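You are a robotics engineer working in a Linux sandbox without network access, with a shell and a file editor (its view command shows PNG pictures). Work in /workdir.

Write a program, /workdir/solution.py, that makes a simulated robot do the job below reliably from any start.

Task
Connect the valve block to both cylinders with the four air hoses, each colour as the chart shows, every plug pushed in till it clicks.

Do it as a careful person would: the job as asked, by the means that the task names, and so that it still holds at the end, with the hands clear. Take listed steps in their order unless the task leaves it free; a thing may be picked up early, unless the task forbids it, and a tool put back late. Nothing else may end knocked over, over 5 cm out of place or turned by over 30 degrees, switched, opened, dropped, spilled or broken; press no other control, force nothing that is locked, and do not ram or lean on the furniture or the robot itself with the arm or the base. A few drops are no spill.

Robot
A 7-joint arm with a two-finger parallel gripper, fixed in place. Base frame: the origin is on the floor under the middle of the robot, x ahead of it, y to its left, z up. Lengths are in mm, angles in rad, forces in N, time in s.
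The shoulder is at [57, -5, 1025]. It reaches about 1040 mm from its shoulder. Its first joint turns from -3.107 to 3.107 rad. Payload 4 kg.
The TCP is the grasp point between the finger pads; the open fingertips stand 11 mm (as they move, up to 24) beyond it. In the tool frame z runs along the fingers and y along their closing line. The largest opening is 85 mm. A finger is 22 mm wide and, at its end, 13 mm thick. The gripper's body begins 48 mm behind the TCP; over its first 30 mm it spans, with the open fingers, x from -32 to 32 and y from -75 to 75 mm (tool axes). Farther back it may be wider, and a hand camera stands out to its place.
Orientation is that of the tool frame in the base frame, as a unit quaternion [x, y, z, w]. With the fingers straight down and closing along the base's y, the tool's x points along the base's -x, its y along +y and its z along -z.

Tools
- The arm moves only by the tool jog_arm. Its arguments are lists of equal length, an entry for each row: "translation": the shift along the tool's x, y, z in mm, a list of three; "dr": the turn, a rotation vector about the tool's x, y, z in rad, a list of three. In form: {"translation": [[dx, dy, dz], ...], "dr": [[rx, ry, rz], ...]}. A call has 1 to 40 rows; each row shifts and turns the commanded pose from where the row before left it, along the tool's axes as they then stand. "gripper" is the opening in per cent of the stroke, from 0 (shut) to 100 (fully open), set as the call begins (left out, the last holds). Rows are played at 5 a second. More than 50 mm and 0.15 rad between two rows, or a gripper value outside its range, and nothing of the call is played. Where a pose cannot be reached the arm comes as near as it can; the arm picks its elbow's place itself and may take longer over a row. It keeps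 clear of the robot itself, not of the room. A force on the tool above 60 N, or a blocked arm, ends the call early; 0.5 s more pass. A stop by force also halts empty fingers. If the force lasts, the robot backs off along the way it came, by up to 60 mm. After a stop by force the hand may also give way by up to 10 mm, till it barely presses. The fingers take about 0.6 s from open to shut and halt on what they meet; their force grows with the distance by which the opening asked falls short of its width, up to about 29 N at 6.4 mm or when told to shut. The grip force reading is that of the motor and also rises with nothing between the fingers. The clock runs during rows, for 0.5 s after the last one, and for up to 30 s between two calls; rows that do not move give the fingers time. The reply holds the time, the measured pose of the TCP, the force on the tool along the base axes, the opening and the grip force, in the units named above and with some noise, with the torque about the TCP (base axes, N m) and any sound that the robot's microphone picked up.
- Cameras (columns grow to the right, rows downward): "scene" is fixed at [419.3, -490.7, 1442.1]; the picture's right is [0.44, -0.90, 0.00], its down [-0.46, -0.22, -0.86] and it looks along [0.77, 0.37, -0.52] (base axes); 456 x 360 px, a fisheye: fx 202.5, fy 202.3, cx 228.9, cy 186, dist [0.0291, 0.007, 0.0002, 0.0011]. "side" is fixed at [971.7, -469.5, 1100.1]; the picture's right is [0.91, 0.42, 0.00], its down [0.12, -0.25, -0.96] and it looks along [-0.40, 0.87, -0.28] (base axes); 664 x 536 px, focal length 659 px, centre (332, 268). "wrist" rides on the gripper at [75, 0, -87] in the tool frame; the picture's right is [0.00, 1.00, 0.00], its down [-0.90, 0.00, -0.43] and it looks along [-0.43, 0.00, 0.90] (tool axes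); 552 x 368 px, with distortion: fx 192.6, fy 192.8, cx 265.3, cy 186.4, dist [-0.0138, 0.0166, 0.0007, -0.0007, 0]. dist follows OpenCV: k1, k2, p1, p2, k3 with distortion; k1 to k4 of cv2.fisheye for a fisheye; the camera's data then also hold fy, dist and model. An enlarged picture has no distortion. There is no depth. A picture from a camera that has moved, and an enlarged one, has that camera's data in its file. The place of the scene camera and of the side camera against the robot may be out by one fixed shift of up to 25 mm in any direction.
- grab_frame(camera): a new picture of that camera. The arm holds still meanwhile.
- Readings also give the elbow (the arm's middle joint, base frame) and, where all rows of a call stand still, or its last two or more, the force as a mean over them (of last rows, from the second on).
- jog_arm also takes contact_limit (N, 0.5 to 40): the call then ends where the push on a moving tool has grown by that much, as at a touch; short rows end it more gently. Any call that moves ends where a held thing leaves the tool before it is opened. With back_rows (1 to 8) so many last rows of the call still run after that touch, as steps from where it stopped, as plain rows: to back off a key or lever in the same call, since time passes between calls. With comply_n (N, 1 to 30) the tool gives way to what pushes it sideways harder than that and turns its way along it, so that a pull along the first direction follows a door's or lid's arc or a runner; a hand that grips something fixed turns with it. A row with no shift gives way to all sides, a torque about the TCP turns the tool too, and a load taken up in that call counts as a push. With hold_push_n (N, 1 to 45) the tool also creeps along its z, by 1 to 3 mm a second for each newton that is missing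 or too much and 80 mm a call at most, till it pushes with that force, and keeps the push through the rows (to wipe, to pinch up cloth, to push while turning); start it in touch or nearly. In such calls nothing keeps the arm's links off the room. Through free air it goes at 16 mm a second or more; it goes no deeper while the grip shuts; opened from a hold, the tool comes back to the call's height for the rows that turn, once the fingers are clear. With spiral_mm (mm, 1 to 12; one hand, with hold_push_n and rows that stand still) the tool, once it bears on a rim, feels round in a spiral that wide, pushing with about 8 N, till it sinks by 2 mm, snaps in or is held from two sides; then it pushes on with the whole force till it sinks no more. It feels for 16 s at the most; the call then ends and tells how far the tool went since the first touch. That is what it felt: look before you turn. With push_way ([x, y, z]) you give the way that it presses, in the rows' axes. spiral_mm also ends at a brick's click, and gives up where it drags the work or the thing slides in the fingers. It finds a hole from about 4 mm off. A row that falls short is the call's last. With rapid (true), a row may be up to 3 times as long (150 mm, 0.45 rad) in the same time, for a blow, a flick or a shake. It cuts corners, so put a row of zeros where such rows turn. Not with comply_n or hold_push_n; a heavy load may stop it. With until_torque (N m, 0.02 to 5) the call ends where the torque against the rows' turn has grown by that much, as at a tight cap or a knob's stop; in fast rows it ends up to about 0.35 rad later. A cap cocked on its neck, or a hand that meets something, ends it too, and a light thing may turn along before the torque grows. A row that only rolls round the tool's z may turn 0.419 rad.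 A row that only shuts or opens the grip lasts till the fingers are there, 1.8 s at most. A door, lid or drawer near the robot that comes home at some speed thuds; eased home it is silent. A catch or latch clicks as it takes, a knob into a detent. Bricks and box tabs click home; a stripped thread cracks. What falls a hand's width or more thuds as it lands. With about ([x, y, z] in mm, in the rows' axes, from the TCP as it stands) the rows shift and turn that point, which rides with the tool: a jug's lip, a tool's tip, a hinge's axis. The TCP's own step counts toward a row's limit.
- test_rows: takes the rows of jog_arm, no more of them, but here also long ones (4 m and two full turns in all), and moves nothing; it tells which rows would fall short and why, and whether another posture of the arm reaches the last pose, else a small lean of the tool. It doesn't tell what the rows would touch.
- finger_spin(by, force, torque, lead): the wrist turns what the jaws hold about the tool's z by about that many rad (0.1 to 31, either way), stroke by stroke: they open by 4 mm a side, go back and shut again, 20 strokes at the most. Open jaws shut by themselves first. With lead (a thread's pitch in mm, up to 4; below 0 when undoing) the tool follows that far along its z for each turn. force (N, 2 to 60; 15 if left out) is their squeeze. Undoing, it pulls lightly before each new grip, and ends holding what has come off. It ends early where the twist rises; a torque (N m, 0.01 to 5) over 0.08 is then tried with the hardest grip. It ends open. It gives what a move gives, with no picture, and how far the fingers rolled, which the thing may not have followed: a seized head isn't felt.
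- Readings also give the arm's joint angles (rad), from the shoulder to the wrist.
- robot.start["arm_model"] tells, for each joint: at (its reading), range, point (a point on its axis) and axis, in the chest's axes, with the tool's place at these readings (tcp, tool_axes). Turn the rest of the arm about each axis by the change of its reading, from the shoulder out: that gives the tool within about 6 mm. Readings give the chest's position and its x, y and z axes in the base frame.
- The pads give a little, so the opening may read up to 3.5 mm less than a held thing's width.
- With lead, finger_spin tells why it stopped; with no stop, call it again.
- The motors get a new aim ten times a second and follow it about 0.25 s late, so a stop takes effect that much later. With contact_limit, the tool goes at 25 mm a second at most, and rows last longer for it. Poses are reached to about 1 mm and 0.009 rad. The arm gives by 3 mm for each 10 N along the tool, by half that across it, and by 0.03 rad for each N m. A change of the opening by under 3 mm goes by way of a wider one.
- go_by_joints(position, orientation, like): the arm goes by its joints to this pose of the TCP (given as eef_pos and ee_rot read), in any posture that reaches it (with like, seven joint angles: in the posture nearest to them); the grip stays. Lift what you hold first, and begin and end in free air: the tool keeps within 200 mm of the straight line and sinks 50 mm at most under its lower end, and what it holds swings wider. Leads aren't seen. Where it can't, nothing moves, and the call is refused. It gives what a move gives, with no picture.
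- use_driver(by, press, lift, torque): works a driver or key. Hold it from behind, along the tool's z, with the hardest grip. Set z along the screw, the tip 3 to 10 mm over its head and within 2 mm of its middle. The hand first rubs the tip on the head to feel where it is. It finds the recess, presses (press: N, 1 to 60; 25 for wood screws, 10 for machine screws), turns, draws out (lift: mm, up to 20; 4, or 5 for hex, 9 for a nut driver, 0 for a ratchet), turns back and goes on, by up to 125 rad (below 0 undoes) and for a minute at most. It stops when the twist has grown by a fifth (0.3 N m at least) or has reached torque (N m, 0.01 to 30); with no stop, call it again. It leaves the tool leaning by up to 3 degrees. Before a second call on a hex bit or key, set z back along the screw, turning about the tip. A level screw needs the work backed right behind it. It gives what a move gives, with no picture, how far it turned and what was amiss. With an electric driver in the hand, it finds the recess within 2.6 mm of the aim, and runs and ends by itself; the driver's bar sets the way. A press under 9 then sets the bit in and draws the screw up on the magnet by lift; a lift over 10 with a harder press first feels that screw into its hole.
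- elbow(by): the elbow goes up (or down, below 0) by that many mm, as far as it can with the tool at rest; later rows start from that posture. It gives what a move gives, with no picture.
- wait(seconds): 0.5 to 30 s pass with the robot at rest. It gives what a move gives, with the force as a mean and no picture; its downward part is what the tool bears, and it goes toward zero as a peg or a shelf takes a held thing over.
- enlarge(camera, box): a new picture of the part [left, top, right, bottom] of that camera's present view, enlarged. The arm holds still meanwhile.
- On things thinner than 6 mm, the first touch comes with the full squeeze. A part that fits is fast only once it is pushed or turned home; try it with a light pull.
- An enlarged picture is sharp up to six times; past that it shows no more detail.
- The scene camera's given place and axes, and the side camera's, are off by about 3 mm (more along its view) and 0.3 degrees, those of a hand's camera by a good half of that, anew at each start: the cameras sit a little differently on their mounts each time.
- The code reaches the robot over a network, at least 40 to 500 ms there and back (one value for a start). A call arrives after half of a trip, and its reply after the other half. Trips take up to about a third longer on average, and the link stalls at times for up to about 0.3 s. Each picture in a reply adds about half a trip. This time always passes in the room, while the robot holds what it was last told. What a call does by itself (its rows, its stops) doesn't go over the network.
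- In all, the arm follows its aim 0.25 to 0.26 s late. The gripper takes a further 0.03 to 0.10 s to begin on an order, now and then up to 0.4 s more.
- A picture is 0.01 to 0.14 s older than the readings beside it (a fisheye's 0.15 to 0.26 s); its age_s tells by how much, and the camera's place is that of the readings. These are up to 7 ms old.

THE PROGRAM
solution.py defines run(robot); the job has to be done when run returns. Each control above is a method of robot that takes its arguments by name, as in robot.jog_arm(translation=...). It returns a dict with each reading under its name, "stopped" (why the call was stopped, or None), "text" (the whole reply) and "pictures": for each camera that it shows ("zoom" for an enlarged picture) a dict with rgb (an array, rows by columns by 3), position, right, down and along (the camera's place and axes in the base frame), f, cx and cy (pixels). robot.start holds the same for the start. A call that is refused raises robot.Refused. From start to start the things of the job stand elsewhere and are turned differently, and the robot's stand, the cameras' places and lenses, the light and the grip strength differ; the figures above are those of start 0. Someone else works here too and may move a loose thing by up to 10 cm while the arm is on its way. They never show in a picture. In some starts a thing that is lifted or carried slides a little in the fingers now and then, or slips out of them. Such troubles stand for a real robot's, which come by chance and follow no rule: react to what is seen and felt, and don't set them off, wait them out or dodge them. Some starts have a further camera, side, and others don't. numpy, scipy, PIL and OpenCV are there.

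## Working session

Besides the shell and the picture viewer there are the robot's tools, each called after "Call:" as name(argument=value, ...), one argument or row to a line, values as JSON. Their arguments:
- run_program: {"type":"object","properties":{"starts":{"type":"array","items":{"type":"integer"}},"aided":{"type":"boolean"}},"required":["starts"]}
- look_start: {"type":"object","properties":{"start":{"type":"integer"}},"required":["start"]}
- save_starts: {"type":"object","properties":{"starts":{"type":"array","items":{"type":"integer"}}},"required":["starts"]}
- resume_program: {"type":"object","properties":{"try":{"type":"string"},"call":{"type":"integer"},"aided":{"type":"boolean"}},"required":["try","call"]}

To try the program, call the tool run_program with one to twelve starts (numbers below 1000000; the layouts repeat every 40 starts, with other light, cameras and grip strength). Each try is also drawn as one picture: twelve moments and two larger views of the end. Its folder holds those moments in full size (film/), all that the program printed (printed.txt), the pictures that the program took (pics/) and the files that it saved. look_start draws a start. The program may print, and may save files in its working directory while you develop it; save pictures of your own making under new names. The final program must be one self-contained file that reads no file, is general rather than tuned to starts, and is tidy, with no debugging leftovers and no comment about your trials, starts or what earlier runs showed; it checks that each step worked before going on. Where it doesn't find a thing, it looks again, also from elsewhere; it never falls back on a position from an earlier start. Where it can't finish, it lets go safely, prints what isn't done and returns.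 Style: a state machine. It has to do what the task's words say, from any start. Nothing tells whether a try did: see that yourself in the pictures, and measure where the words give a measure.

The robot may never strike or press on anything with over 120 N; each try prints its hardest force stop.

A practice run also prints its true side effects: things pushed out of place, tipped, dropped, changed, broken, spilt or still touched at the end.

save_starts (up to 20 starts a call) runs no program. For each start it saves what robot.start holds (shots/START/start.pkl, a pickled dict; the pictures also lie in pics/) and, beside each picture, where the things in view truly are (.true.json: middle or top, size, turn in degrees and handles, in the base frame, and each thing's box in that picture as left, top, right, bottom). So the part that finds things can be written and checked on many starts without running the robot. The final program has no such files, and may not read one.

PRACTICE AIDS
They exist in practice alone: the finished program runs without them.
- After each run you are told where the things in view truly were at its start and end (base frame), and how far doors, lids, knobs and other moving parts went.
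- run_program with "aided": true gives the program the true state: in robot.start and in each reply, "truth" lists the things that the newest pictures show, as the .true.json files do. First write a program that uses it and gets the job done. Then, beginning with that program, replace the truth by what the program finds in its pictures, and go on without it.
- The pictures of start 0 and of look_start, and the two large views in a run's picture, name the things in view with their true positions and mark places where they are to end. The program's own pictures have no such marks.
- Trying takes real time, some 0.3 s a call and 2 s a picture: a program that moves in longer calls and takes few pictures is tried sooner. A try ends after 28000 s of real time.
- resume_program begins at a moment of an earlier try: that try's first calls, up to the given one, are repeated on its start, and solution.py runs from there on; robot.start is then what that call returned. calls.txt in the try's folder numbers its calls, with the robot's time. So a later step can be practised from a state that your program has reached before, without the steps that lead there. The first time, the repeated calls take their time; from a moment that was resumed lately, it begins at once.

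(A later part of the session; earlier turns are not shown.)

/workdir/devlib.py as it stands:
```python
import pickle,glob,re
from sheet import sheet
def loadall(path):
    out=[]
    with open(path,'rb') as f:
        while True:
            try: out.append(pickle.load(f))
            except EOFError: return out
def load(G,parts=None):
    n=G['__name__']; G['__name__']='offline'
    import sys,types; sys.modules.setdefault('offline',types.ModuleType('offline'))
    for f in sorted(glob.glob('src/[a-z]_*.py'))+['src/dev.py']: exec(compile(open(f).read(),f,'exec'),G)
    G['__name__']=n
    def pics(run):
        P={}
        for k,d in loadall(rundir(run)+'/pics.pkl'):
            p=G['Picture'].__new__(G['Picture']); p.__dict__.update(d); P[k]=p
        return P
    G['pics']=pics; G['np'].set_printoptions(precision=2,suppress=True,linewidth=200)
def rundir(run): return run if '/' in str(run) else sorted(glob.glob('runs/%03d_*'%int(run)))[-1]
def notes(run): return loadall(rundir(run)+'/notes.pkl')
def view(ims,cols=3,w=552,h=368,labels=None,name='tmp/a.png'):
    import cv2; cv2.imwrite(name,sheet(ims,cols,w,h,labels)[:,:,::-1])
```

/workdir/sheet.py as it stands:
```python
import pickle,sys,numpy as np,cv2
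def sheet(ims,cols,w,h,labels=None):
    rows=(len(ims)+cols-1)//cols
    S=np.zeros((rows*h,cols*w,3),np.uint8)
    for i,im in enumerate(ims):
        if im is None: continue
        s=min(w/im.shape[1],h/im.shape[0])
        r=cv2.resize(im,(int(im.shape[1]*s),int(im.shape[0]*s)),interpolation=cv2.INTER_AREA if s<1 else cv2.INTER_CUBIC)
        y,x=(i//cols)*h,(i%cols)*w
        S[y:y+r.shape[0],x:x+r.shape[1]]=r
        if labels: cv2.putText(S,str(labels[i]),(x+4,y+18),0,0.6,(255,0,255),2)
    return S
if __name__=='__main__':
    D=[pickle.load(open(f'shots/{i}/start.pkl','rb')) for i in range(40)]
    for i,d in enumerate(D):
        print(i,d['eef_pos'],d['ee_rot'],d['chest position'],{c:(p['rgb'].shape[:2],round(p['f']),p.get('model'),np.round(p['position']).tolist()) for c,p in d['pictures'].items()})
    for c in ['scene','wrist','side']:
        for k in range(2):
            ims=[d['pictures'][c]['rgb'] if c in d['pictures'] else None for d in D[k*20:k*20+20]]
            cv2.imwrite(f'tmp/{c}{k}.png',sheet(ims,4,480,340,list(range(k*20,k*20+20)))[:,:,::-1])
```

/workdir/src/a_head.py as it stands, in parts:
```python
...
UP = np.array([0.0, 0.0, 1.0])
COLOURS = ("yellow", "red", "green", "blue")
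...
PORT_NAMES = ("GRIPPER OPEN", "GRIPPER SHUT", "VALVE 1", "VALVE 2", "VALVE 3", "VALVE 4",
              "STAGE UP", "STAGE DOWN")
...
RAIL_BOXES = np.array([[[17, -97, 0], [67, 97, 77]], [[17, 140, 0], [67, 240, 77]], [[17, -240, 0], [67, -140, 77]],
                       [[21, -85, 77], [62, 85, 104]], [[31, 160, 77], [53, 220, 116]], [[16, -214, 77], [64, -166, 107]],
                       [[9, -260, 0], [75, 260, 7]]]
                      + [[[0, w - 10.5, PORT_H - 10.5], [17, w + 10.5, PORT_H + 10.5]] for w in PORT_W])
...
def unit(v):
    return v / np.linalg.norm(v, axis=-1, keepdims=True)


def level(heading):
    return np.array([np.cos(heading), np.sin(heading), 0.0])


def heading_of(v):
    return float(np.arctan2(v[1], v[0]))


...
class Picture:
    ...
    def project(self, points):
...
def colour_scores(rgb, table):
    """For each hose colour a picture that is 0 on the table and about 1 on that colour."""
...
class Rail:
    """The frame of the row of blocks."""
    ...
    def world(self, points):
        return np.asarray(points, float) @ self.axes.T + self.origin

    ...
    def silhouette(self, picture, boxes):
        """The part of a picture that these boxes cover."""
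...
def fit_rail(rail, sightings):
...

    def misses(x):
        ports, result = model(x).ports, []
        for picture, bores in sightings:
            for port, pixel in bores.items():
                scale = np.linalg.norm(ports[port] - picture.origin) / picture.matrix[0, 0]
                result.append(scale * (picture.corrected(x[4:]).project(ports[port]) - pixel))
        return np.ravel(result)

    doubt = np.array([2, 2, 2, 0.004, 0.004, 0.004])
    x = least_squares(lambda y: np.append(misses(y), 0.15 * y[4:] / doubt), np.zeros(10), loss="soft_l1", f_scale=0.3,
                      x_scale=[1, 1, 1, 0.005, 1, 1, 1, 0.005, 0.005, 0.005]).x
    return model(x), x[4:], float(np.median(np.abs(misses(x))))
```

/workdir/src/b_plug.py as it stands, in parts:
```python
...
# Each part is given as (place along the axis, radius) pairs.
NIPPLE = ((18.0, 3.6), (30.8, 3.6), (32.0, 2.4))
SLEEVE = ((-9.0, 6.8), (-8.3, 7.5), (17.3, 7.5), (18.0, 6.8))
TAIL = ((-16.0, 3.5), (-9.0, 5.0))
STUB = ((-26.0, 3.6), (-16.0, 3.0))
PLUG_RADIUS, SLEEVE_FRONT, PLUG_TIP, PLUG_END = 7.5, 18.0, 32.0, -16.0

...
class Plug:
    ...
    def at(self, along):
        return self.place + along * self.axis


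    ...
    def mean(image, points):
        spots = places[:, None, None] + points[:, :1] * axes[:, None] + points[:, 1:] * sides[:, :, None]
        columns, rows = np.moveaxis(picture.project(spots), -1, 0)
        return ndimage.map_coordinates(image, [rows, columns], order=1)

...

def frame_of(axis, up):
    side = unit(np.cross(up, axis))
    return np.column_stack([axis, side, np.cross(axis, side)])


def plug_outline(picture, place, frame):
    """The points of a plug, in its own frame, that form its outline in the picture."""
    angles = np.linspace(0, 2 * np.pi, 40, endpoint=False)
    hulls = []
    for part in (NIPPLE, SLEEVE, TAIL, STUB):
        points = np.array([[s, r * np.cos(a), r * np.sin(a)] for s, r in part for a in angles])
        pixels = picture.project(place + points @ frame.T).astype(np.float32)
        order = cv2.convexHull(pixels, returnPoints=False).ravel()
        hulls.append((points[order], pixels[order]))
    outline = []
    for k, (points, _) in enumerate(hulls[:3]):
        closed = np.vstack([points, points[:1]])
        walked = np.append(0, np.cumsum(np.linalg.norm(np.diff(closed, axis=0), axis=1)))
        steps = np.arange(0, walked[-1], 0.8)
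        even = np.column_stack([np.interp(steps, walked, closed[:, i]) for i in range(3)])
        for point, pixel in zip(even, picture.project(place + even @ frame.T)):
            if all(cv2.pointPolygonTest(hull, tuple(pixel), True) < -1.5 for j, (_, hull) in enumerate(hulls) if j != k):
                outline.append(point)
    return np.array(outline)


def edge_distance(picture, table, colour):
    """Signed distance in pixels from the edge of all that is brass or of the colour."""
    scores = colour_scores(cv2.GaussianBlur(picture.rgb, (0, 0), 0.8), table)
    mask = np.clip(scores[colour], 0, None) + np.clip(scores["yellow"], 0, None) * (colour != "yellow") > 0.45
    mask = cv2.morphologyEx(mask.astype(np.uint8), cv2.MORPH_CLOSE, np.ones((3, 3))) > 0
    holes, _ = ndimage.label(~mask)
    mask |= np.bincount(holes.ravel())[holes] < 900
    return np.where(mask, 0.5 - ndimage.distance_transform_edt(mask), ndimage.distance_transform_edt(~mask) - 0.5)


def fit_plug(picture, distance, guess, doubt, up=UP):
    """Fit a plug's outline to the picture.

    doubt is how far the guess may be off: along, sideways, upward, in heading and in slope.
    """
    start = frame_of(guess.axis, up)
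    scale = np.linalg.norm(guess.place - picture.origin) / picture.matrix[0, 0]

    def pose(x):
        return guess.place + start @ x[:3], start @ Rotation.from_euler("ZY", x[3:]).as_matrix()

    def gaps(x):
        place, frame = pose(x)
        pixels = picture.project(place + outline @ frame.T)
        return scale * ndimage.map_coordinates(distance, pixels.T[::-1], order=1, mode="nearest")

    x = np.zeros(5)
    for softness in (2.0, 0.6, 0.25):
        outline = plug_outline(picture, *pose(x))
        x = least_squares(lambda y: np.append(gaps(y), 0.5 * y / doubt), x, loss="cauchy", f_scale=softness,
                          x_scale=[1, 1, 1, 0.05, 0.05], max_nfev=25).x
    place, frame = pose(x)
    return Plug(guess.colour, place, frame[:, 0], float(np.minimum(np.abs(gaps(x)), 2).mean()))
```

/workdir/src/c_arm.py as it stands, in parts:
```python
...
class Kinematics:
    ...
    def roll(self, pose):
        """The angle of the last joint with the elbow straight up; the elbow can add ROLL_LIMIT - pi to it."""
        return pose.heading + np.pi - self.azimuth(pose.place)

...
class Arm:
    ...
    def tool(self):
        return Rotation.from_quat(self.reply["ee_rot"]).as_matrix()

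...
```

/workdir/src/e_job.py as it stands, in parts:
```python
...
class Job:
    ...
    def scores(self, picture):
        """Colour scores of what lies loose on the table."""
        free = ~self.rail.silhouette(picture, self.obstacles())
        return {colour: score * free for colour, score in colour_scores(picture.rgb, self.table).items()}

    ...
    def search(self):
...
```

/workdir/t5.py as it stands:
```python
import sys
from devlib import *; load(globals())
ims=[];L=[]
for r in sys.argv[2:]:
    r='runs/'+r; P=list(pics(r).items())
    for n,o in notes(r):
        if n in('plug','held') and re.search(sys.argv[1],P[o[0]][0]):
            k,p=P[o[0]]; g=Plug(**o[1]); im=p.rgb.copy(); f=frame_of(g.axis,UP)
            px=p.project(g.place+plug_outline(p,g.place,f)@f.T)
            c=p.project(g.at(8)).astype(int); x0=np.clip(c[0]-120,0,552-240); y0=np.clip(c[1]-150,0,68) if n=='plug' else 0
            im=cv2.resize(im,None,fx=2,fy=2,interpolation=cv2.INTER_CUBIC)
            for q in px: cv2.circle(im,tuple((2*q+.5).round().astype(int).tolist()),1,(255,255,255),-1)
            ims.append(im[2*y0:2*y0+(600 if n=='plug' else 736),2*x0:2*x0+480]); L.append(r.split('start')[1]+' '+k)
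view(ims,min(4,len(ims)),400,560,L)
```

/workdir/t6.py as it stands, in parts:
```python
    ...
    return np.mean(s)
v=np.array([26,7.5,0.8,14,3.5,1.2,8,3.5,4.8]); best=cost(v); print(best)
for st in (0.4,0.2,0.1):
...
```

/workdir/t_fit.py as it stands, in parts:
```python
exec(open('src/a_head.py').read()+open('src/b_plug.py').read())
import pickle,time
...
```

```bash
cd /workdir; python3 - <<'E'
s=open('src/b_plug.py').read()
a=s.index('def plug_outline'); b=s.index('def edge_distance')
s=s[:a]+'''def plug_outline(picture, place, frame):
    """The points of a plug, in its own frame, that form its outline in the picture, and the outline's normals."""
    angles = np.linspace(0, 2 * np.pi, 40, endpoint=False)
    hulls = []
    for part in (NIPPLE, SLEEVE, TAIL, STUB):
        points = np.array([[s, r * np.cos(a), r * np.sin(a)] for s, r in part for a in angles])
        pixels = picture.project(place + points @ frame.T).astype(np.float32)
        order = cv2.convexHull(pixels, returnPoints=False).ravel()
        hulls.append((points[order], pixels[order]))
    outline, normals = [], []
    for k, (points, _) in enumerate(hulls[:3]):
        closed = np.vstack([points, points[:1]])
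        walked = np.append(0, np.cumsum(np.linalg.norm(np.diff(closed, axis=0), axis=1)))
        steps = np.arange(0, walked[-1], 0.8)
        even = np.column_stack([np.interp(steps, walked, closed[:, i]) for i in range(3)])
        pixels = picture.project(place + even @ frame.T)
        tangents = unit(np.roll(pixels, -1, axis=0) - np.roll(pixels, 1, axis=0))
        for point, pixel, (dx, dy) in zip(even, pixels, tangents):
            if all(cv2.pointPolygonTest(hull, tuple(pixel), True) < -1.5 for j, (_, hull) in enumerate(hulls) if j != k):
                outline.append(point)
                normals.append([dy, -dx])
    return np.array(outline), np.array(normals)


def sharpest_edges(picture, pixels, normals, span):
    """Where the colour changes fastest within a span along each normal, and how much that is to be trusted."""
    offsets = np.arange(-span, span + 0.01, 0.25)
    lines = (pixels[:, None] + offsets[:, None] * normals[:, None]).astype(np.float32)
    colours = cv2.remap(cv2.GaussianBlur(picture.rgb.astype(np.float32), (0, 0), 0.7), lines, None, cv2.INTER_CUBIC)
    change = np.linalg.norm(np.gradient(colours, 0.25, axis=1), axis=2)
    peak = np.maximum(change - 0.7 * change.max(1, keepdims=True), 1e-9)
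    inner = (change.argmax(1) > 0) & (change.argmax(1) < len(offsets) - 1)
    return pixels + (peak @ offsets / peak.sum(1))[:, None] * normals, inner * np.clip(change.max(1) / 15, 0, 1)


'''+s[b:]
a=s.index('    x = np.zeros(5)\n')
s=s[:a]+'''    def misses(x):
        place, frame = pose(x)
        return scale * trust * np.sum((picture.project(place + outline @ frame.T) - edges) * normals, axis=1)

    def solve(residuals, x, softness):
        return least_squares(lambda y: np.append(residuals(y), 0.5 * y / doubt), x, loss="cauchy", f_scale=softness,
                             x_scale=[1, 1, 1, 0.05, 0.05], max_nfev=25).x

    x = np.zeros(5)
    for softness in (2.0, 0.6):
        outline, normals = plug_outline(picture, *pose(x))
        x = solve(gaps, x, softness)
    for span in (1.2, 0.7):
        place, frame = pose(x)
        outline, normals = plug_outline(picture, place, frame)
        edges, trust = sharpest_edges(picture, picture.project(place + outline @ frame.T), normals, max(span / scale, 2))
        x = solve(misses, x, 0.25)
    place, frame = pose(x)
    FIT[0] = np.minimum(np.abs(misses(x)), 0.5).sum() / trust.sum()  #DEV
    return Plug(guess.colour, place, frame[:, 0], float(np.minimum(np.abs(gaps(x)), 2).mean()))
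'''
open('src/b_plug.py','w').write(s)
E
echo "FIT=[0]" >> src/dev.py
sed -i 's/plug_outline(p,g.place,f)@/plug_outline(p,g.place,f)[0]@/' t5.py
sed -i 's/s.append(fit_plug(\(.*\)).misfit)/fit_plug(\1); s.append(FIT[0])/; s/v=np.array(\[26,7.5,0.8,14,3.5,1.2,8,3.5,4.8\])/v=np.array([26,7.5,0.6,14,3.3,1.2,8,3.5,4.8])/' t6.py; time python3 t6.py
```

```text
0.17382272636515123
[25.2  7.3  0.6 14.   3.3  1.2  8.   3.5  4.8] 0.11541306910697535
[25.2  7.3  0.6 13.8  3.4  1.2  8.   3.5  5. ] 0.10990042613953005
[25.2   7.3   0.6  13.8   3.45  1.3   8.    3.5   5.  ] 0.10525454801020101
007_plug yellow 0.20 pitch -1.3 z 748.8  (array([-0.62,  1.32,  1.53]), 90)
008_held yellow 0.53 pitch -0.4 z 780.4 [-1.68  0.42 17.92] (array([ 3.21,  0.5 , -0.54]), 90)
010_plug yellow 0.18 pitch -0.6 z 750.4  (array([-1.27,  1.19,  2.19]), 91)
011_held yellow 0.44 pitch 1.4 z 780.6 [-1.09  0.67 17.27] (array([ 2.73,  0.2 , -1.17]), 91)
014_plug red 0.24 pitch 0.4 z 748.1  (array([-0.69,  0.73,  1.13]), 90)
015_held red 0.55 pitch 1.1 z 780.0 [-1.69  0.58 18.11] (array([ 2.  ,  0.21, -0.75]), 90)
017_plug red 0.26 pitch -0.1 z 746.9  (array([ 1.84,  1.24, -0.94]), 90)
018_held red 0.41 pitch 4.7 z 780.3 [ 0.52  0.84 17.91] (array([0.97, 0.62, 0.92]), 93)
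020_plug green 0.19 pitch 1.5 z 745.2  (array([ 1.49,  1.6 , -1.5 ]), 90)
021_held green 0.31 pitch 0.7 z 781.3 [-1.66  0.55 16.59] (array([1.77, 0.71, 0.46]), 90)
023_plug green 0.16 pitch -0.5 z 748.4  (array([1.03, 0.97, 0.35]), 90)
024_held green 0.36 pitch 1.4 z 780.2 [-0.12  0.51 17.16] (array([ 2.26,  0.43, -0.5 ]), 90)
026_plug blue 0.21 pitch -0.7 z 748.3  (array([-0.66,  0.94,  1.08]), 90)
027_held blue 0.58 pitch -0.1 z 780.2 [-1.43  0.63 17.46] (array([2.21, 0.74, 0.4 ]), 90)
029_plug blue 0.20 pitch 0.2 z 748.1  (array([-0.04,  0.06,  0.12]), 90)
030_held blue 0.53 pitch -0.3 z 780.5 [ 0.04  0.62 17.42] (array([2.26, 0.53, 0.59]), 90)
007_plug yellow 0.23 pitch -2.1 z 750.5  (array([ 0.06, -0.3 ,  3.26]), 90)
008_held yellow 0.46 pitch 4.1 z 779.4 [ 4.39 -0.04 18.5 ] (array([ 0.31,  0.24, -1.02]), 90)
010_plug yellow 0.23 pitch -0.9 z 749.9  (array([-0.01,  1.02,  1.75]), 90)
013_plug red 0.30 pitch 1.0 z 747.5  (array([ 1.32, -0.11,  0.81]), 90)
014_held red 0.41 pitch 0.8 z 779.3 [ 0.72  0.33 18.87] (array([ 2.26,  0.13, -1.46]), 90)
016_plug red 0.27 pitch -2.1 z 748.7  (array([ 1.2 , -0.87,  0.51]), 89)
017_held red 0.42 pitch 1.3 z 780.7 [ 1.03  0.03 17.45] (array([ 0.67,  0.37, -0.04]), 89)
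019_plug green 0.23 pitch 2.3 z 745.3  (array([ 2.8 , -0.31, -1.17]), 90)
020_held green 0.31 pitch 0.7 z 780.3 [ 1.03  0.02 17.96] (array([-0.82,  0.2 ,  0.41]), 90)
022_plug green 0.23 pitch 0.9 z 745.4  (array([ 1.98, -1.07, -2.3 ]), 90)
023_held green 0.31 pitch 1.0 z 780.3 [ 1.05 -0.07 18.1 ] (array([ 0.87,  0.1 , -0.52]), 89)
025_plug blue 0.27 pitch -0.5 z 747.7  (array([ 1.76, -0.32,  0.88]), 90)
026_held blue 0.50 pitch 13.1 z 777.8 [ 1.66  0.1  20.3 ] (array([ 1.34,  0.  , -0.61]), 90)
030_plug blue 0.52 pitch 0.4 z 746.5  (array([ 1.17,  0.58, -1.3 ]), 90)
real	0m45.911s
user	0m45.860s
sys	0m0.268s
```

```bash
cd /workdir; python3 - <<'E'
s=open('src/b_plug.py').read()
a=s.index('NIPPLE = '); b=s.index('PLUG_RADIUS')
s=s[:a]+'''NIPPLE = ((18.0, 3.45), (30.5, 3.45), (31.8, 2.15))
SLEEVE = ((-7.2, 6.7), (-6.6, 7.3), (17.4, 7.3), (18.0, 6.7))
TAIL = ((-15.2, 3.5), (-7.2, 5.0))
STUB = ((-25.0, 3.6), (-14.2, 3.0))
'''+s[b:]
open('src/b_plug.py','w').write(s)
E
cat > t7.py <<'E'
import sys
from devlib import *; load(globals())
ims=[];L=[]
orig=sharpest_edges
def sharpest_edges(*a):
    global E; E=orig(*a); return E
for r in sys.argv[2:]:
    r='runs/'+r; P=list(pics(r).items()); N=notes(r); table=dict(N)['rail'][3]
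    for n,o in N:
        if n=='held' and re.search(sys.argv[1],P[o[0]][0]):
            k,p=P[o[0]]; c=o[1]['colour']; d=edge_distance(p,table,c)
            g=fit_plug(p,d,Plug(c,p.tcp+p.tool@[0,0,17],-p.tool[:,0]),[4,1.5,2,0.03,0.1]); f=frame_of(g.axis,UP)
            px=p.project(g.place+plug_outline(p,g.place,f)[0]@f.T)
            im=cv2.resize((255*(p.rgb/255)**0.6).astype(np.uint8),None,fx=2,fy=2,interpolation=cv2.INTER_CUBIC)
            im[cv2.Canny(cv2.resize((d<0).astype(np.uint8)*255,None,fx=2,fy=2),50,100)>0]=(255,0,255)
            for q in px: cv2.circle(im,tuple((2*q+.5).round().astype(int).tolist()),1,(255,255,255),-1)
            for q,t in zip(*E): cv2.circle(im,tuple((2*q+.5).round().astype(int).tolist()),1,(0,int(255*t),int(255*t)),-1)
            ims.append(im[:600,380:730]); L.append(r.split('start')[1]+' '+k)
view(ims,min(4,len(ims)),350,600,L)
E
python3 t7.py '008|026|014|020' 011_start2
```

```text
(no output)
```

View /workdir/tmp/a.png

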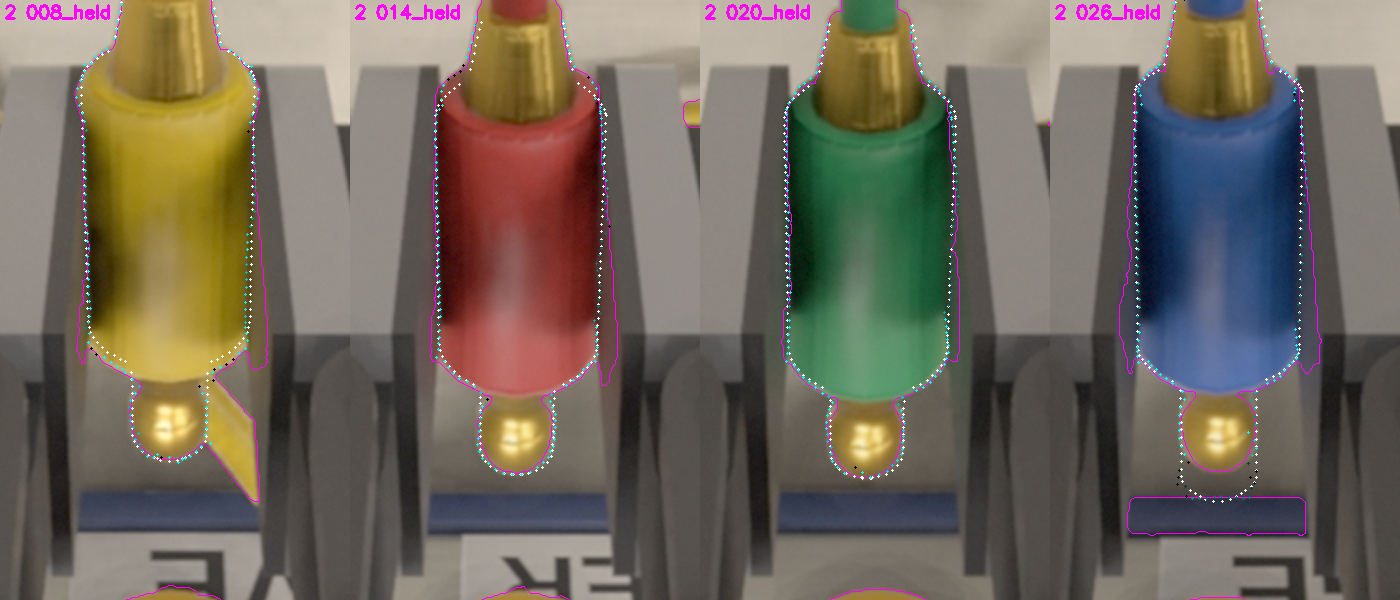

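```bash
cd /workdir; python3 - <<'E'
s=open('src/b_plug.py').read()
a=s.index('def plug_outline')
s=s[:a]+'''def plug_outline(picture, place, frame):
    """A plug's outline in the picture: its points in the plug's frame, their normals, and which are the sleeve's."""
    angles = np.linspace(0, 2 * np.pi, 40, endpoint=False)
    hulls = []
    for part in (SLEEVE, NIPPLE, TAIL, STUB):
        points = np.array([[s, r * np.cos(a), r * np.sin(a)] for s, r in part for a in angles])
        pixels = picture.project(place + points @ frame.T).astype(np.float32)
        order = cv2.convexHull(pixels, returnPoints=False).ravel()
        hulls.append((points[order], pixels[order]))
    outline = []
    for k, (points, _) in enumerate(hulls[:3]):
        closed = np.vstack([points, points[:1]])
        walked = np.append(0, np.cumsum(np.linalg.norm(np.diff(closed, axis=0), axis=1)))
        steps = np.arange(0, walked[-1], (1.0, 0.5, 0.8)[k])
        even = np.column_stack([np.interp(steps, walked, closed[:, i]) for i in range(3)])
        pixels = picture.project(place + even @ frame.T)
        tangents = unit(np.roll(pixels, -1, axis=0) - np.roll(pixels, 1, axis=0))
        for point, pixel, (dx, dy) in zip(even, pixels, tangents):
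            if all(cv2.pointPolygonTest(hull, tuple(pixel), True) < -1.5 for j, (_, hull) in enumerate(hulls) if j != k):
                outline.append([*point, dy, -dx, k == 0])
    outline = np.array(outline)
    return outline[:, :3], outline[:, 3:5], outline[:, 5] > 0


def sample(image, pixels):
    return cv2.remap(image, pixels.astype(np.float32), None, cv2.INTER_LINEAR)


def sharpest_edges(picture, pixels, normals, span):
    """Where the colour changes fastest within a span along each normal, and how much that is to be trusted."""
    offsets = np.arange(-span, span + 0.01, 0.25)
    colours = sample(cv2.GaussianBlur(picture.rgb.astype(np.float32), (0, 0), 0.9),
                     pixels[:, None] + offsets[:, None] * normals[:, None])
    change = np.linalg.norm(np.gradient(colours, 0.25, axis=1), axis=2)
    peak = np.maximum(change - 0.7 * change.max(1, keepdims=True), 1e-9)
    inner = (change.argmax(1) > 0) & (change.argmax(1) < len(offsets) - 1)
    return pixels + (peak @ offsets / peak.sum(1))[:, None] * normals, inner * np.clip(change.max(1) / 15, 0, 1)


def fit_plug(picture, scores, guess, doubt):
    """Fit a plug's outline to the picture: a random search for the best contrast, then onto the edges.

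    doubt is how far the guess may be off: along, sideways, upward, in heading and in slope.
    """
    start, doubt = frame_of(guess.axis), np.array(doubt)
    scale = (guess.place - picture.origin) @ picture.axes[:, 2] / picture.matrix[0, 0]
    own, brass = (np.clip((scores[colour] - 0.25) / 0.45, 0, 1) for colour in (guess.colour, "yellow"))

    def pose(x):
        return guess.place + x[..., :3] @ start.T, start @ Rotation.from_euler("ZY", x[..., 3:]).as_matrix()

    def pixels(x):
        place, frame = pose(x)
        return picture.project(place[..., None, :] + outline @ np.swapaxes(frame, -1, -2))

    def contrast(trials, reach):
        spots, across = pixels(trials), reach / scale * normals
        blurred = (cv2.GaussianBlur(image, (0, 0), 0.5 * reach / scale) for image in (own, brass))
        return np.where(sleeve, *(sample(image, spots - across) - sample(image, spots + across) for image in blurred))

    random = np.random.default_rng(0)
    x, spread = np.zeros(5), np.diag(doubt ** 2)
    for reach in (3, 3, 2.5, 2, 1.5, 1.2, 1, 0.8, 0.8, 0.8):
        outline, normals, sleeve = plug_outline(picture, *pose(x))
        trials = random.multivariate_normal(x, spread, 400)
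        best = trials[np.argsort(0.003 * np.sum((trials / doubt) ** 2, axis=1) - contrast(trials, reach).mean(1))[:30]]
        x, spread = best.mean(0), 2 * np.cov(best.T)
    for span in (0.9, 0.6):
        outline, normals, sleeve = plug_outline(picture, *pose(x))
        edges, trust = sharpest_edges(picture, pixels(x), normals, max(span / scale, 2))
        trust *= np.clip(contrast(x[None], 1.2)[0] / 0.6, 0, 1)
        x = least_squares(lambda y: np.append(scale * trust * np.sum((pixels(y) - edges) * normals, axis=1), 0.5 * y / doubt),
                          x, loss="cauchy", f_scale=0.25, x_scale=doubt, max_nfev=25).x
    place, frame = pose(x)
    return Plug(guess.colour, place, frame[:, 0], float(1 - contrast(x[None], 1.2).mean()))
'''
s=s.replace('''def frame_of(axis, up):
    side = unit(np.cross(up, axis))''','''def frame_of(axis):
    side = unit(np.cross(UP, axis))''')
open('src/b_plug.py','w').write(s)
E
cat > t6.py <<'E'
import sys,time
from devlib import *; load(globals())
rng=np.random.default_rng(1)
for r in sys.argv[1:]:
    r='runs/'+r; P=list(pics(r).items()); N=notes(r); o,h,c,table=dict(N)['rail']
    for n,q in N:
        if n in('plug','held'):
            k,p=P[q[0]]; g=Plug(**q[1]); sc=colour_scores(p.rgb,table)
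            T=[t for t in p.truth or [] if t['name']==g.colour+' plug']
            t=min(T,key=lambda t:np.linalg.norm(t['centre']-g.at(8))) if T else None
            F=[];t0=time.time()
            for i in range(4):
                e=rng.uniform(-1,1,4)*(i>0)
                if n=='plug': F.append(fit_plug(p,sc,Plug(g.colour,g.place+e[:3]*[3,3,5],level(heading_of(g.axis)+0.1*e[3])),[3,3,4,0.12,0.15]))
                else: F.append(fit_plug(p,sc,Plug(g.colour,p.tcp+p.tool@[8*e[0],0,17+4*e[1]],unit(p.tool@[-1,0,0.3*e[2]])),[6,1.5,3,0.03,0.2]))
            f=F[0]
            print(k,g.colour[0],'m%.2f'%f.misfit,'p %.1f'%np.degrees(np.arcsin(f.axis[2])),'z %.1f'%f.place[2],(f.place-p.tcp)@p.tool if n=='held' else '',t and ((f.at(32)-t['centre']-24*level(heading_of(g.axis)))@frame_of(g.axis)),'dev',np.array([np.linalg.norm(a.at(32)-f.at(32)) for a in F[1:]]),'%.1fs'%((time.time()-t0)/4))
E
python3 t6.py 011_start17 011_start2
```

```text
007_plug y m0.10 p -0.9 z 747.9  [-0.12  1.23  0.41] dev [0.16 0.2  0.08] 0.3s
008_held y m0.25 p -0.1 z 780.9 [-1.03  0.38 17.42] [ 2.54  0.3  -0.1 ] dev [0.52 0.7  0.68] 0.3s
010_plug y m0.11 p -0.1 z 749.5  [-0.86  1.15  1.41] dev [0.03 0.   0.04] 0.3s
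011_held y m0.18 p 2.0 z 780.8 [-0.66  0.62 17.13] [ 2.28  0.14 -0.12] dev [0.44 0.46 0.49] 0.3s
014_plug r m0.09 p 0.5 z 747.5  [-0.36  0.71  0.77] dev [0.11 0.35 0.05] 0.3s
015_held r m0.22 p 0.6 z 780.2 [-1.66  0.57 17.88] [ 1.94  0.18 -0.33] dev [0.26 0.01 0.08] 0.3s
017_plug r m0.09 p 0.2 z 746.4  [ 2.07  1.2  -1.29] dev [0.03 0.18 0.11] 0.2s
018_held r m0.29 p 4.3 z 779.7 [-0.15  0.82 18.46] [1.59 0.6  2.09] dev [0.14 0.25 6.1 ] 0.2s
020_plug g m0.09 p 1.5 z 744.8  [ 1.65  1.58 -1.24] dev [0.3  0.25 0.19] 0.2s
021_held g m0.17 p 0.5 z 781.8 [-1.22  0.49 16.12] [1.31 0.63 1.11] dev [0.23 0.25 0.29] 0.2s
023_plug g m0.08 p -0.1 z 747.0  [ 1.69  1.02 -0.91] dev [0.05 0.14 0.09] 0.2s
024_held g m0.19 p 1.4 z 779.8 [-0.65  0.51 17.62] [ 2.78  0.37 -0.38] dev [0.16 0.48 0.12] 0.3s
026_plug b m0.12 p -0.4 z 747.7  [-0.31  0.87  0.43] dev [0.01 0.08 0.02] 0.2s
027_held b m0.23 p 0.1 z 780.7 [-0.8   0.57 16.98] [1.54 0.58 0.89] dev [0.4  0.09 0.47] 0.3s
029_plug b m0.09 p 0.2 z 747.9  [0.06 0.03 0.03] dev [0.19 0.13 0.11] 0.2s
030_held b m0.38 p 23.0 z 776.1 [-1.16  0.46 21.77] [0.39 0.28 8.66] dev [0.15 8.31 0.2 ] 0.3s
007_plug y m0.10 p -1.6 z 749.6  [ 0.6  -0.34  1.8 ] dev [0.23 0.01 0.02] 0.2s
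008_held y m0.27 p 3.0 z 780.2 [ 4.73 -0.03 17.71] [-0.12  0.15  0.88] dev [0.09 0.47 0.29] 0.2s
010_plug y m0.09 p -0.9 z 749.4  [0.27 1.06 0.95] dev [0.04 0.04 0.03] 0.3s
013_plug r m0.10 p 1.0 z 747.5  [ 1.26 -0.03  1.21] dev [0.11 0.25 0.08] 0.2s
014_held r m0.19 p 1.6 z 780.1 [ 1.82  0.26 18.15] [ 1.1   0.11 -0.03] dev [0.2  0.35 0.2 ] 0.2s
016_plug r m0.10 p -1.4 z 748.1  [ 1.52 -0.84 -0.48] dev [0.12 0.1  0.22] 0.2s
017_held r m0.22 p 1.0 z 780.9 [ 1.13 -0.01 17.3 ] [0.54 0.4  0.5 ] dev [0.2  0.28 0.15] 0.2s
019_plug g m0.10 p 2.1 z 745.3  [ 2.76 -0.27 -0.36] dev [0.32 0.24 0.79] 0.2s
020_held g m0.16 p 0.4 z 780.6 [ 1.13 -0.02 17.68] [-0.93  0.22  0.82] dev [0.08 0.58 0.15] 0.2s
022_plug g m0.09 p 0.9 z 745.2  [ 2.06 -1.16 -2.09] dev [0.12 0.14 0.09] 0.2s
023_held g m0.18 p 0.6 z 780.5 [ 1.08 -0.12 17.93] [ 0.82  0.04 -0.14] dev [0.19 0.17 0.07] 0.2s
025_plug b m0.11 p -0.2 z 747.4  [ 1.96 -0.35  0.49] dev [0.13 0.03 0.13] 0.2s
026_held b m0.23 p 2.0 z 780.5 [ 2.97  0.04 17.6 ] [ 0.58 -0.11  1.53] dev [0.67 0.69 0.21] 0.3s
030_plug b m0.24 p 0.7 z 745.6  [ 1.61  0.44 -1.79] dev [0.2  0.01 0.19] 0.2s
```

```bash
cd /workdir; cat > t8.py <<'E'
from devlib import *; load(globals())
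ims=[];L=[]
for d in sorted(glob.glob('runs/010_*')):
    n=int(d.split('start')[1]); P=pics(d); o,h,c,table=dict(notes(d))['rail']; o[2]=740; rail=Rail(o,h)
    for (k,p),w0 in zip([x for x in P.items() if 'overz' in x[0]],(-350,350)):
        U,W=np.meshgrid(np.arange(190,-200,-1.),np.arange(w0+160,w0-160,-1.),indexing='ij')
        ims.append(sample(p.rgb,p.project(rail.world(np.stack([U,W,0*U+3],-1))))); L.append(n)
view(ims,8,230,280,L)
E
python3 t8.py
```

```text
(no output)
```

View /workdir/tmp/a.png

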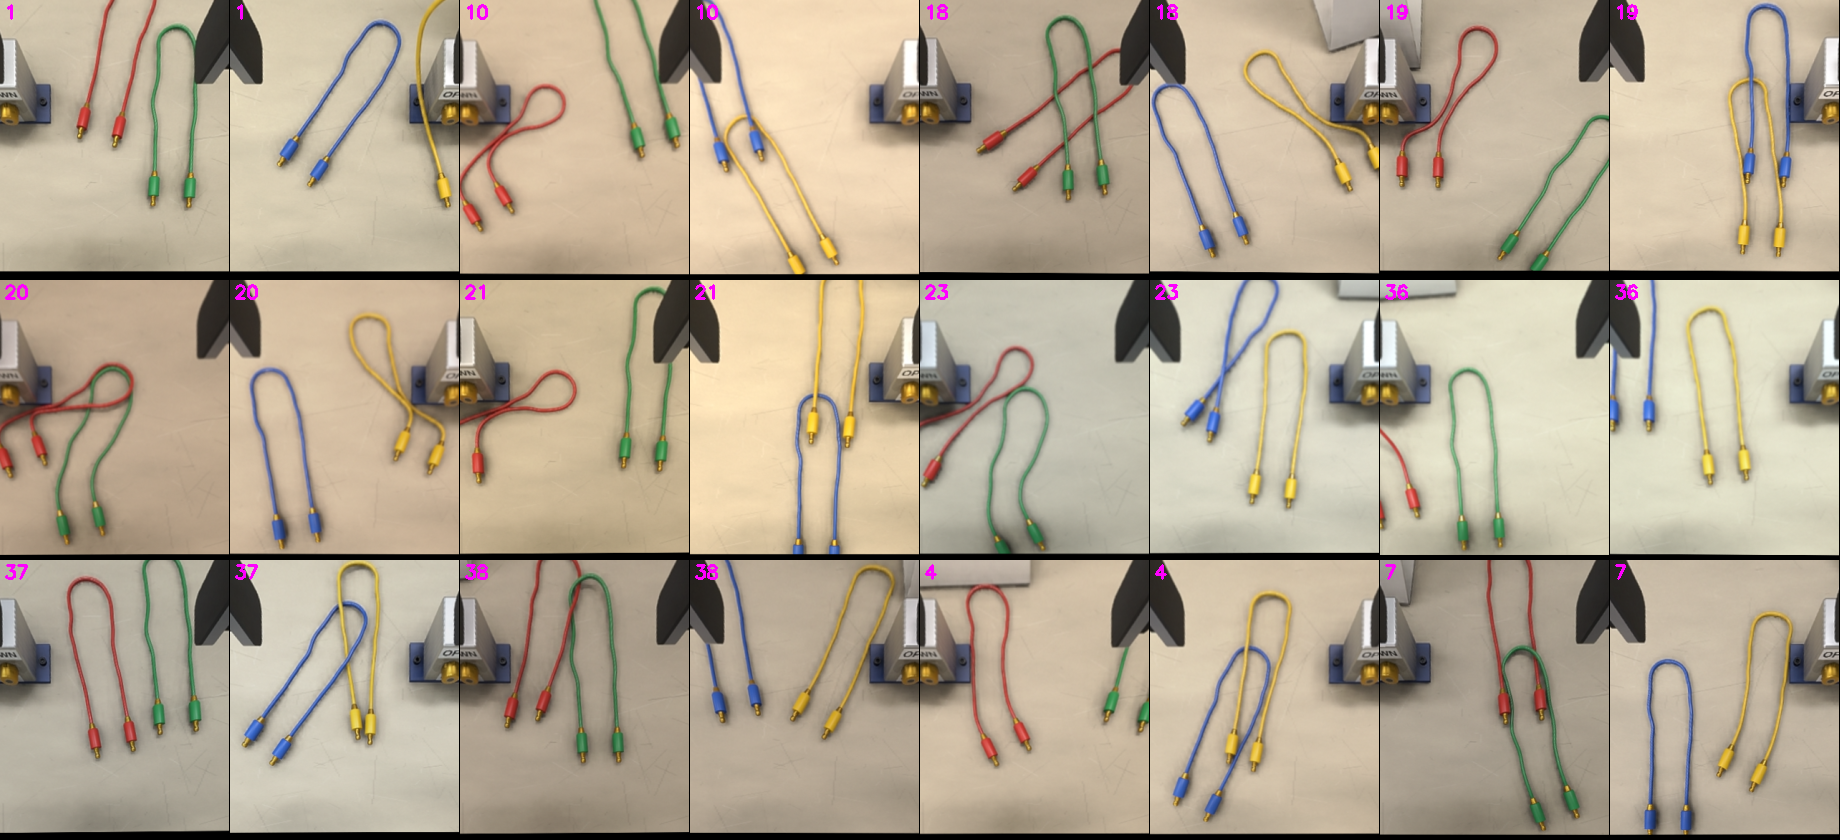

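```bash
cd /workdir; python3 - <<'E'
s=open('src/b_plug.py').read()
old=s[s.index('    random = np.random.default_rng(0)'):s.index('    for span in (0.9, 0.6):')]
new='''    random, results = np.random.default_rng(0), []
    for width in (0.4, 1.0, 1.0):
        x, spread = np.zeros(5), np.diag(width * doubt) ** 2
        for reach in (3, 3, 2.5, 2, 1.5, 1.2, 1, 0.8, 0.8, 0.8):
            outline, normals, sleeve = plug_outline(picture, *pose(x))
            trials = random.multivariate_normal(x, spread, 400)
            cost = 0.003 * np.sum((trials / doubt) ** 2, axis=1) - contrast(trials, reach).mean(1)
            best = trials[np.argsort(cost)[:30]]
            x, spread = best.mean(0), 2 * np.cov(best.T)
        results.append((cost.min() + 0.005 * np.sum((x / doubt) ** 2), x))
    x = min(results, key=lambda result: result[0])[1]
'''
s=s.replace(old,new)
s+='''

# ---------------------------------------------------------------- the chart and the hoses

def locate_chart(picture, scores):
    """The direction in which all four colours show close together."""
    near = [ndimage.gaussian_filter((score > 0.55).astype(float), 14) for score in scores.values()]
    return picture.rays(np.unravel_index(np.argmax(np.min(near, axis=0)), near[0].shape)[::-1])[0]


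def read_wiring(picture, rail):
    """The two ports of each colour, from the chart's row of eight coloured dots; None if it doesn't show."""
    middle = picture.rgb[90:-90, 140:-140].reshape(-1, 3)
    scores = colour_scores(picture.rgb, np.median(middle[middle.sum(1) >= np.median(middle.sum(1))], axis=0))
    dots = []
    for index, colour in enumerate(COLOURS):
        depth = ndimage.gaussian_filter(ndimage.distance_transform_edt(scores[colour] > 0.45), 0.8)
        peaks = np.argwhere((depth == ndimage.maximum_filter(depth, 11)) & (depth > 2))
        peaks = peaks[np.argsort(-depth[tuple(peaks.T)])]
        peaks = [p for k, p in enumerate(peaks) if not k or np.linalg.norm(peaks[:k] - p, axis=1).min() > 8]
        dots += [(column, row, depth[row, column], index) for row, column in peaks[:7]]
    dots = np.reshape(dots, (-1, 4))
    best, least = None, np.inf
    for first, last in itertools.combinations(dots, 2):
        length = np.linalg.norm(last[:2] - first[:2])
        if length < 100:
            continue
        way = (last[:2] - first[:2]) / length
        along, off = ((dots[:, :2] - first[:2]) @ [[way[0], -way[1]], [way[1], way[0]]]).T
        inside = (np.abs(off) < 0.012 * length) & (along > -1) & (along < length + 1)
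        row, gaps = dots[inside], np.diff(np.sort(along[inside]))
        if sorted(row[:, 3]) == [0, 0, 1, 1, 2, 2, 3, 3] and gaps.max() < 3 * gaps.min() and off[inside].std() < least:
            best, least = row, off[inside].std()
    if best is None:
        return None
    rays = picture.rays(best[:, :2]) @ rail.axes
    order = best[np.argsort(-np.arctan2(rays[:, 1], rays[:, 0])), 3]
    wiring = {colour: tuple(np.flatnonzero(order == index).tolist()) for index, colour in enumerate(COLOURS)}
    return wiring if all(sum("VALVE" in PORT_NAMES[port] for port in ports) == 1 for ports in wiring.values()) else None


def cuts(scores, under, over, width):
    """At how many places one hose is cut in two by another that lies across it; width is a hose's, in pixels."""
    own = (scores[under] > 0.5) & (scores[under] > scores[over])
    labels, _ = ndimage.label(own, np.ones((3, 3)))
    labels[np.bincount(labels.ravel())[labels] < width ** 2] = 0
    size = 2 * int(width) + 1
    highest = ndimage.maximum_filter(labels, size)
    lowest = ndimage.minimum_filter(np.where(labels, labels, labels.max() + 1), size)
    return ndimage.label((lowest < highest) & (scores[over] > 0.6))[1]
'''
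s=s.replace('''def fit_plug(picture, scores, guess, doubt):''','''def fit_plug(picture, scores, guess, doubt):''')
open('src/b_plug.py','w').write(s)
E
cat > t9.py <<'E'
from devlib import *; load(globals())
for d in ['runs/011_start2','runs/011_start17']+sorted(glob.glob('runs/010_*')):
    P=pics(d); o,h,c,table=dict(notes(d))['rail']; o[2]=740; rail=Rail(o,h); out=[]
    for k,p in P.items():
        if k.endswith('chartz'): print(read_wiring(p,rail))
        if k.endswith('_chart') and '011' in d: print(p.project(p.origin+locate_chart(p,colour_scores(p.rgb,table))))
        if 'overz' in k:
            sc=colour_scores(p.rgb,table); m=~rail.silhouette(p,RAIL_BOXES); sc={c:v*m for c,v in sc.items()}
            for a,b in itertools.permutations(COLOURS,2):
                n=cuts(sc,a,b,4.5)
                if n: out.append(f'{k[:3]} {b} over {a} {n}')
    print(d,out)
E
python3 t9.py; python3 t6.py 011_start17 | grep held
```

```text
[288. 184.]
{'yellow': (0, 4), 'red': (1, 2), 'green': (5, 6), 'blue': (3, 7)}
runs/011_start2 []
[228. 188.]
{'yellow': (0, 4), 'red': (1, 2), 'green': (5, 6), 'blue': (3, 7)}
runs/011_start17 []
runs/010_start1 ['008 yellow over red 2', '008 yellow over green 1', '010 yellow over blue 2']
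runs/010_start10 ['008 yellow over red 2', '008 yellow over green 2', '010 blue over yellow 1', '010 yellow over blue 2']
runs/010_start18 ['008 yellow over red 2', '008 green over red 4', '008 yellow over green 1', '010 yellow over blue 2']
runs/010_start19 ['008 yellow over red 2', '008 yellow over green 4', '010 blue over yellow 1', '010 yellow over blue 2']
runs/010_start20 ['009 yellow over red 2']
runs/010_start21 ['009 yellow over green 1', '011 yellow over blue 1']
runs/010_start23 ['008 yellow over red 1', '010 yellow over blue 2']
runs/010_start36 ['010 yellow over blue 2']
runs/010_start37 ['008 yellow over red 2', '008 yellow over green 2', '010 blue over yellow 1', '010 yellow over blue 5']
runs/010_start38 ['008 yellow over red 2', '008 green over red 1', '010 yellow over blue 2']
runs/010_start4 ['009 yellow over red 2', '009 yellow over green 2', '011 yellow over blue 3']
runs/010_start7 ['008 yellow over red 2', '008 green over red 1']
008_held y m0.26 p -0.4 z 780.8 [-1.28  0.39 17.54] [ 2.8   0.27 -0.35] dev [0.57 1.07 0.12] 0.6s
011_held y m0.17 p 2.1 z 780.7 [-0.65  0.6  17.17] [ 2.26  0.13 -0.1 ] dev [0.17 0.91 0.98] 0.6s
015_held r m0.22 p 0.8 z 780.3 [-1.54  0.55 17.83] [ 1.81  0.18 -0.21] dev [0.21 0.32 0.29] 0.6s
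018_held r m0.29 p 4.3 z 779.8 [-0.11  0.82 18.43] [1.55 0.6  2.13] dev [0.1  0.37 6.96] 0.6s
021_held g m0.17 p 0.5 z 781.8 [-1.24  0.49 16.13] [1.33 0.63 1.09] dev [0.23 0.3  0.27] 0.6s
024_held g m0.18 p 1.4 z 779.8 [-0.64  0.5  17.62] [ 2.77  0.37 -0.38] dev [0.31 0.38 0.22] 0.7s
027_held b m0.23 p 0.1 z 780.7 [-0.79  0.57 16.97] [1.53 0.58 0.91] dev [0.27 0.21 0.57] 0.8s
030_held b m0.38 p 23.5 z 776.0 [-1.22  0.47 21.95] [0.31 0.29 8.78] dev [0.1  8.58 0.02] 0.7s
```

```bash
cd /workdir; cat > t7.py <<'E'
import sys
from devlib import *; load(globals())
ims=[];L=[]
for r in sys.argv[2:]:
    r='runs/'+r; P=list(pics(r).items()); N=notes(r); table=dict(N)['rail'][3]
    for n,o in N:
        if n=='held' and re.search(sys.argv[1],P[o[0]][0]):
          for doubt in ([6,1.5,3,0.03,0.2],[2,1,1,0.02,0.03]):
            k,p=P[o[0]]; c=o[1]['colour']; sc=colour_scores(p.rgb,table)
            g=fit_plug(p,sc,Plug(c,p.tcp+p.tool@[0,0,17],-p.tool[:,0]),doubt); f=frame_of(g.axis)
            px=p.project(g.place+plug_outline(p,g.place,f)[0]@f.T)
            im=p.rgb if doubt[0]==6 else (255*np.clip((np.dstack([sc['yellow'],sc['yellow'],sc[c]])-.25)/.45,0,1)).astype(np.uint8)
            im=cv2.resize(im,None,fx=2,fy=2,interpolation=cv2.INTER_CUBIC)
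            for q in px: cv2.circle(im,tuple((2*q+.5).round().astype(int).tolist()),1,(255,0,255),-1)
            ims.append(im[:600,380:730]); L.append(k+' %.2f'%g.misfit)
view(ims,min(4,len(ims)),300,510,L)
E
python3 t7.py '018|030' 011_start17
```

```text
(no output)
```

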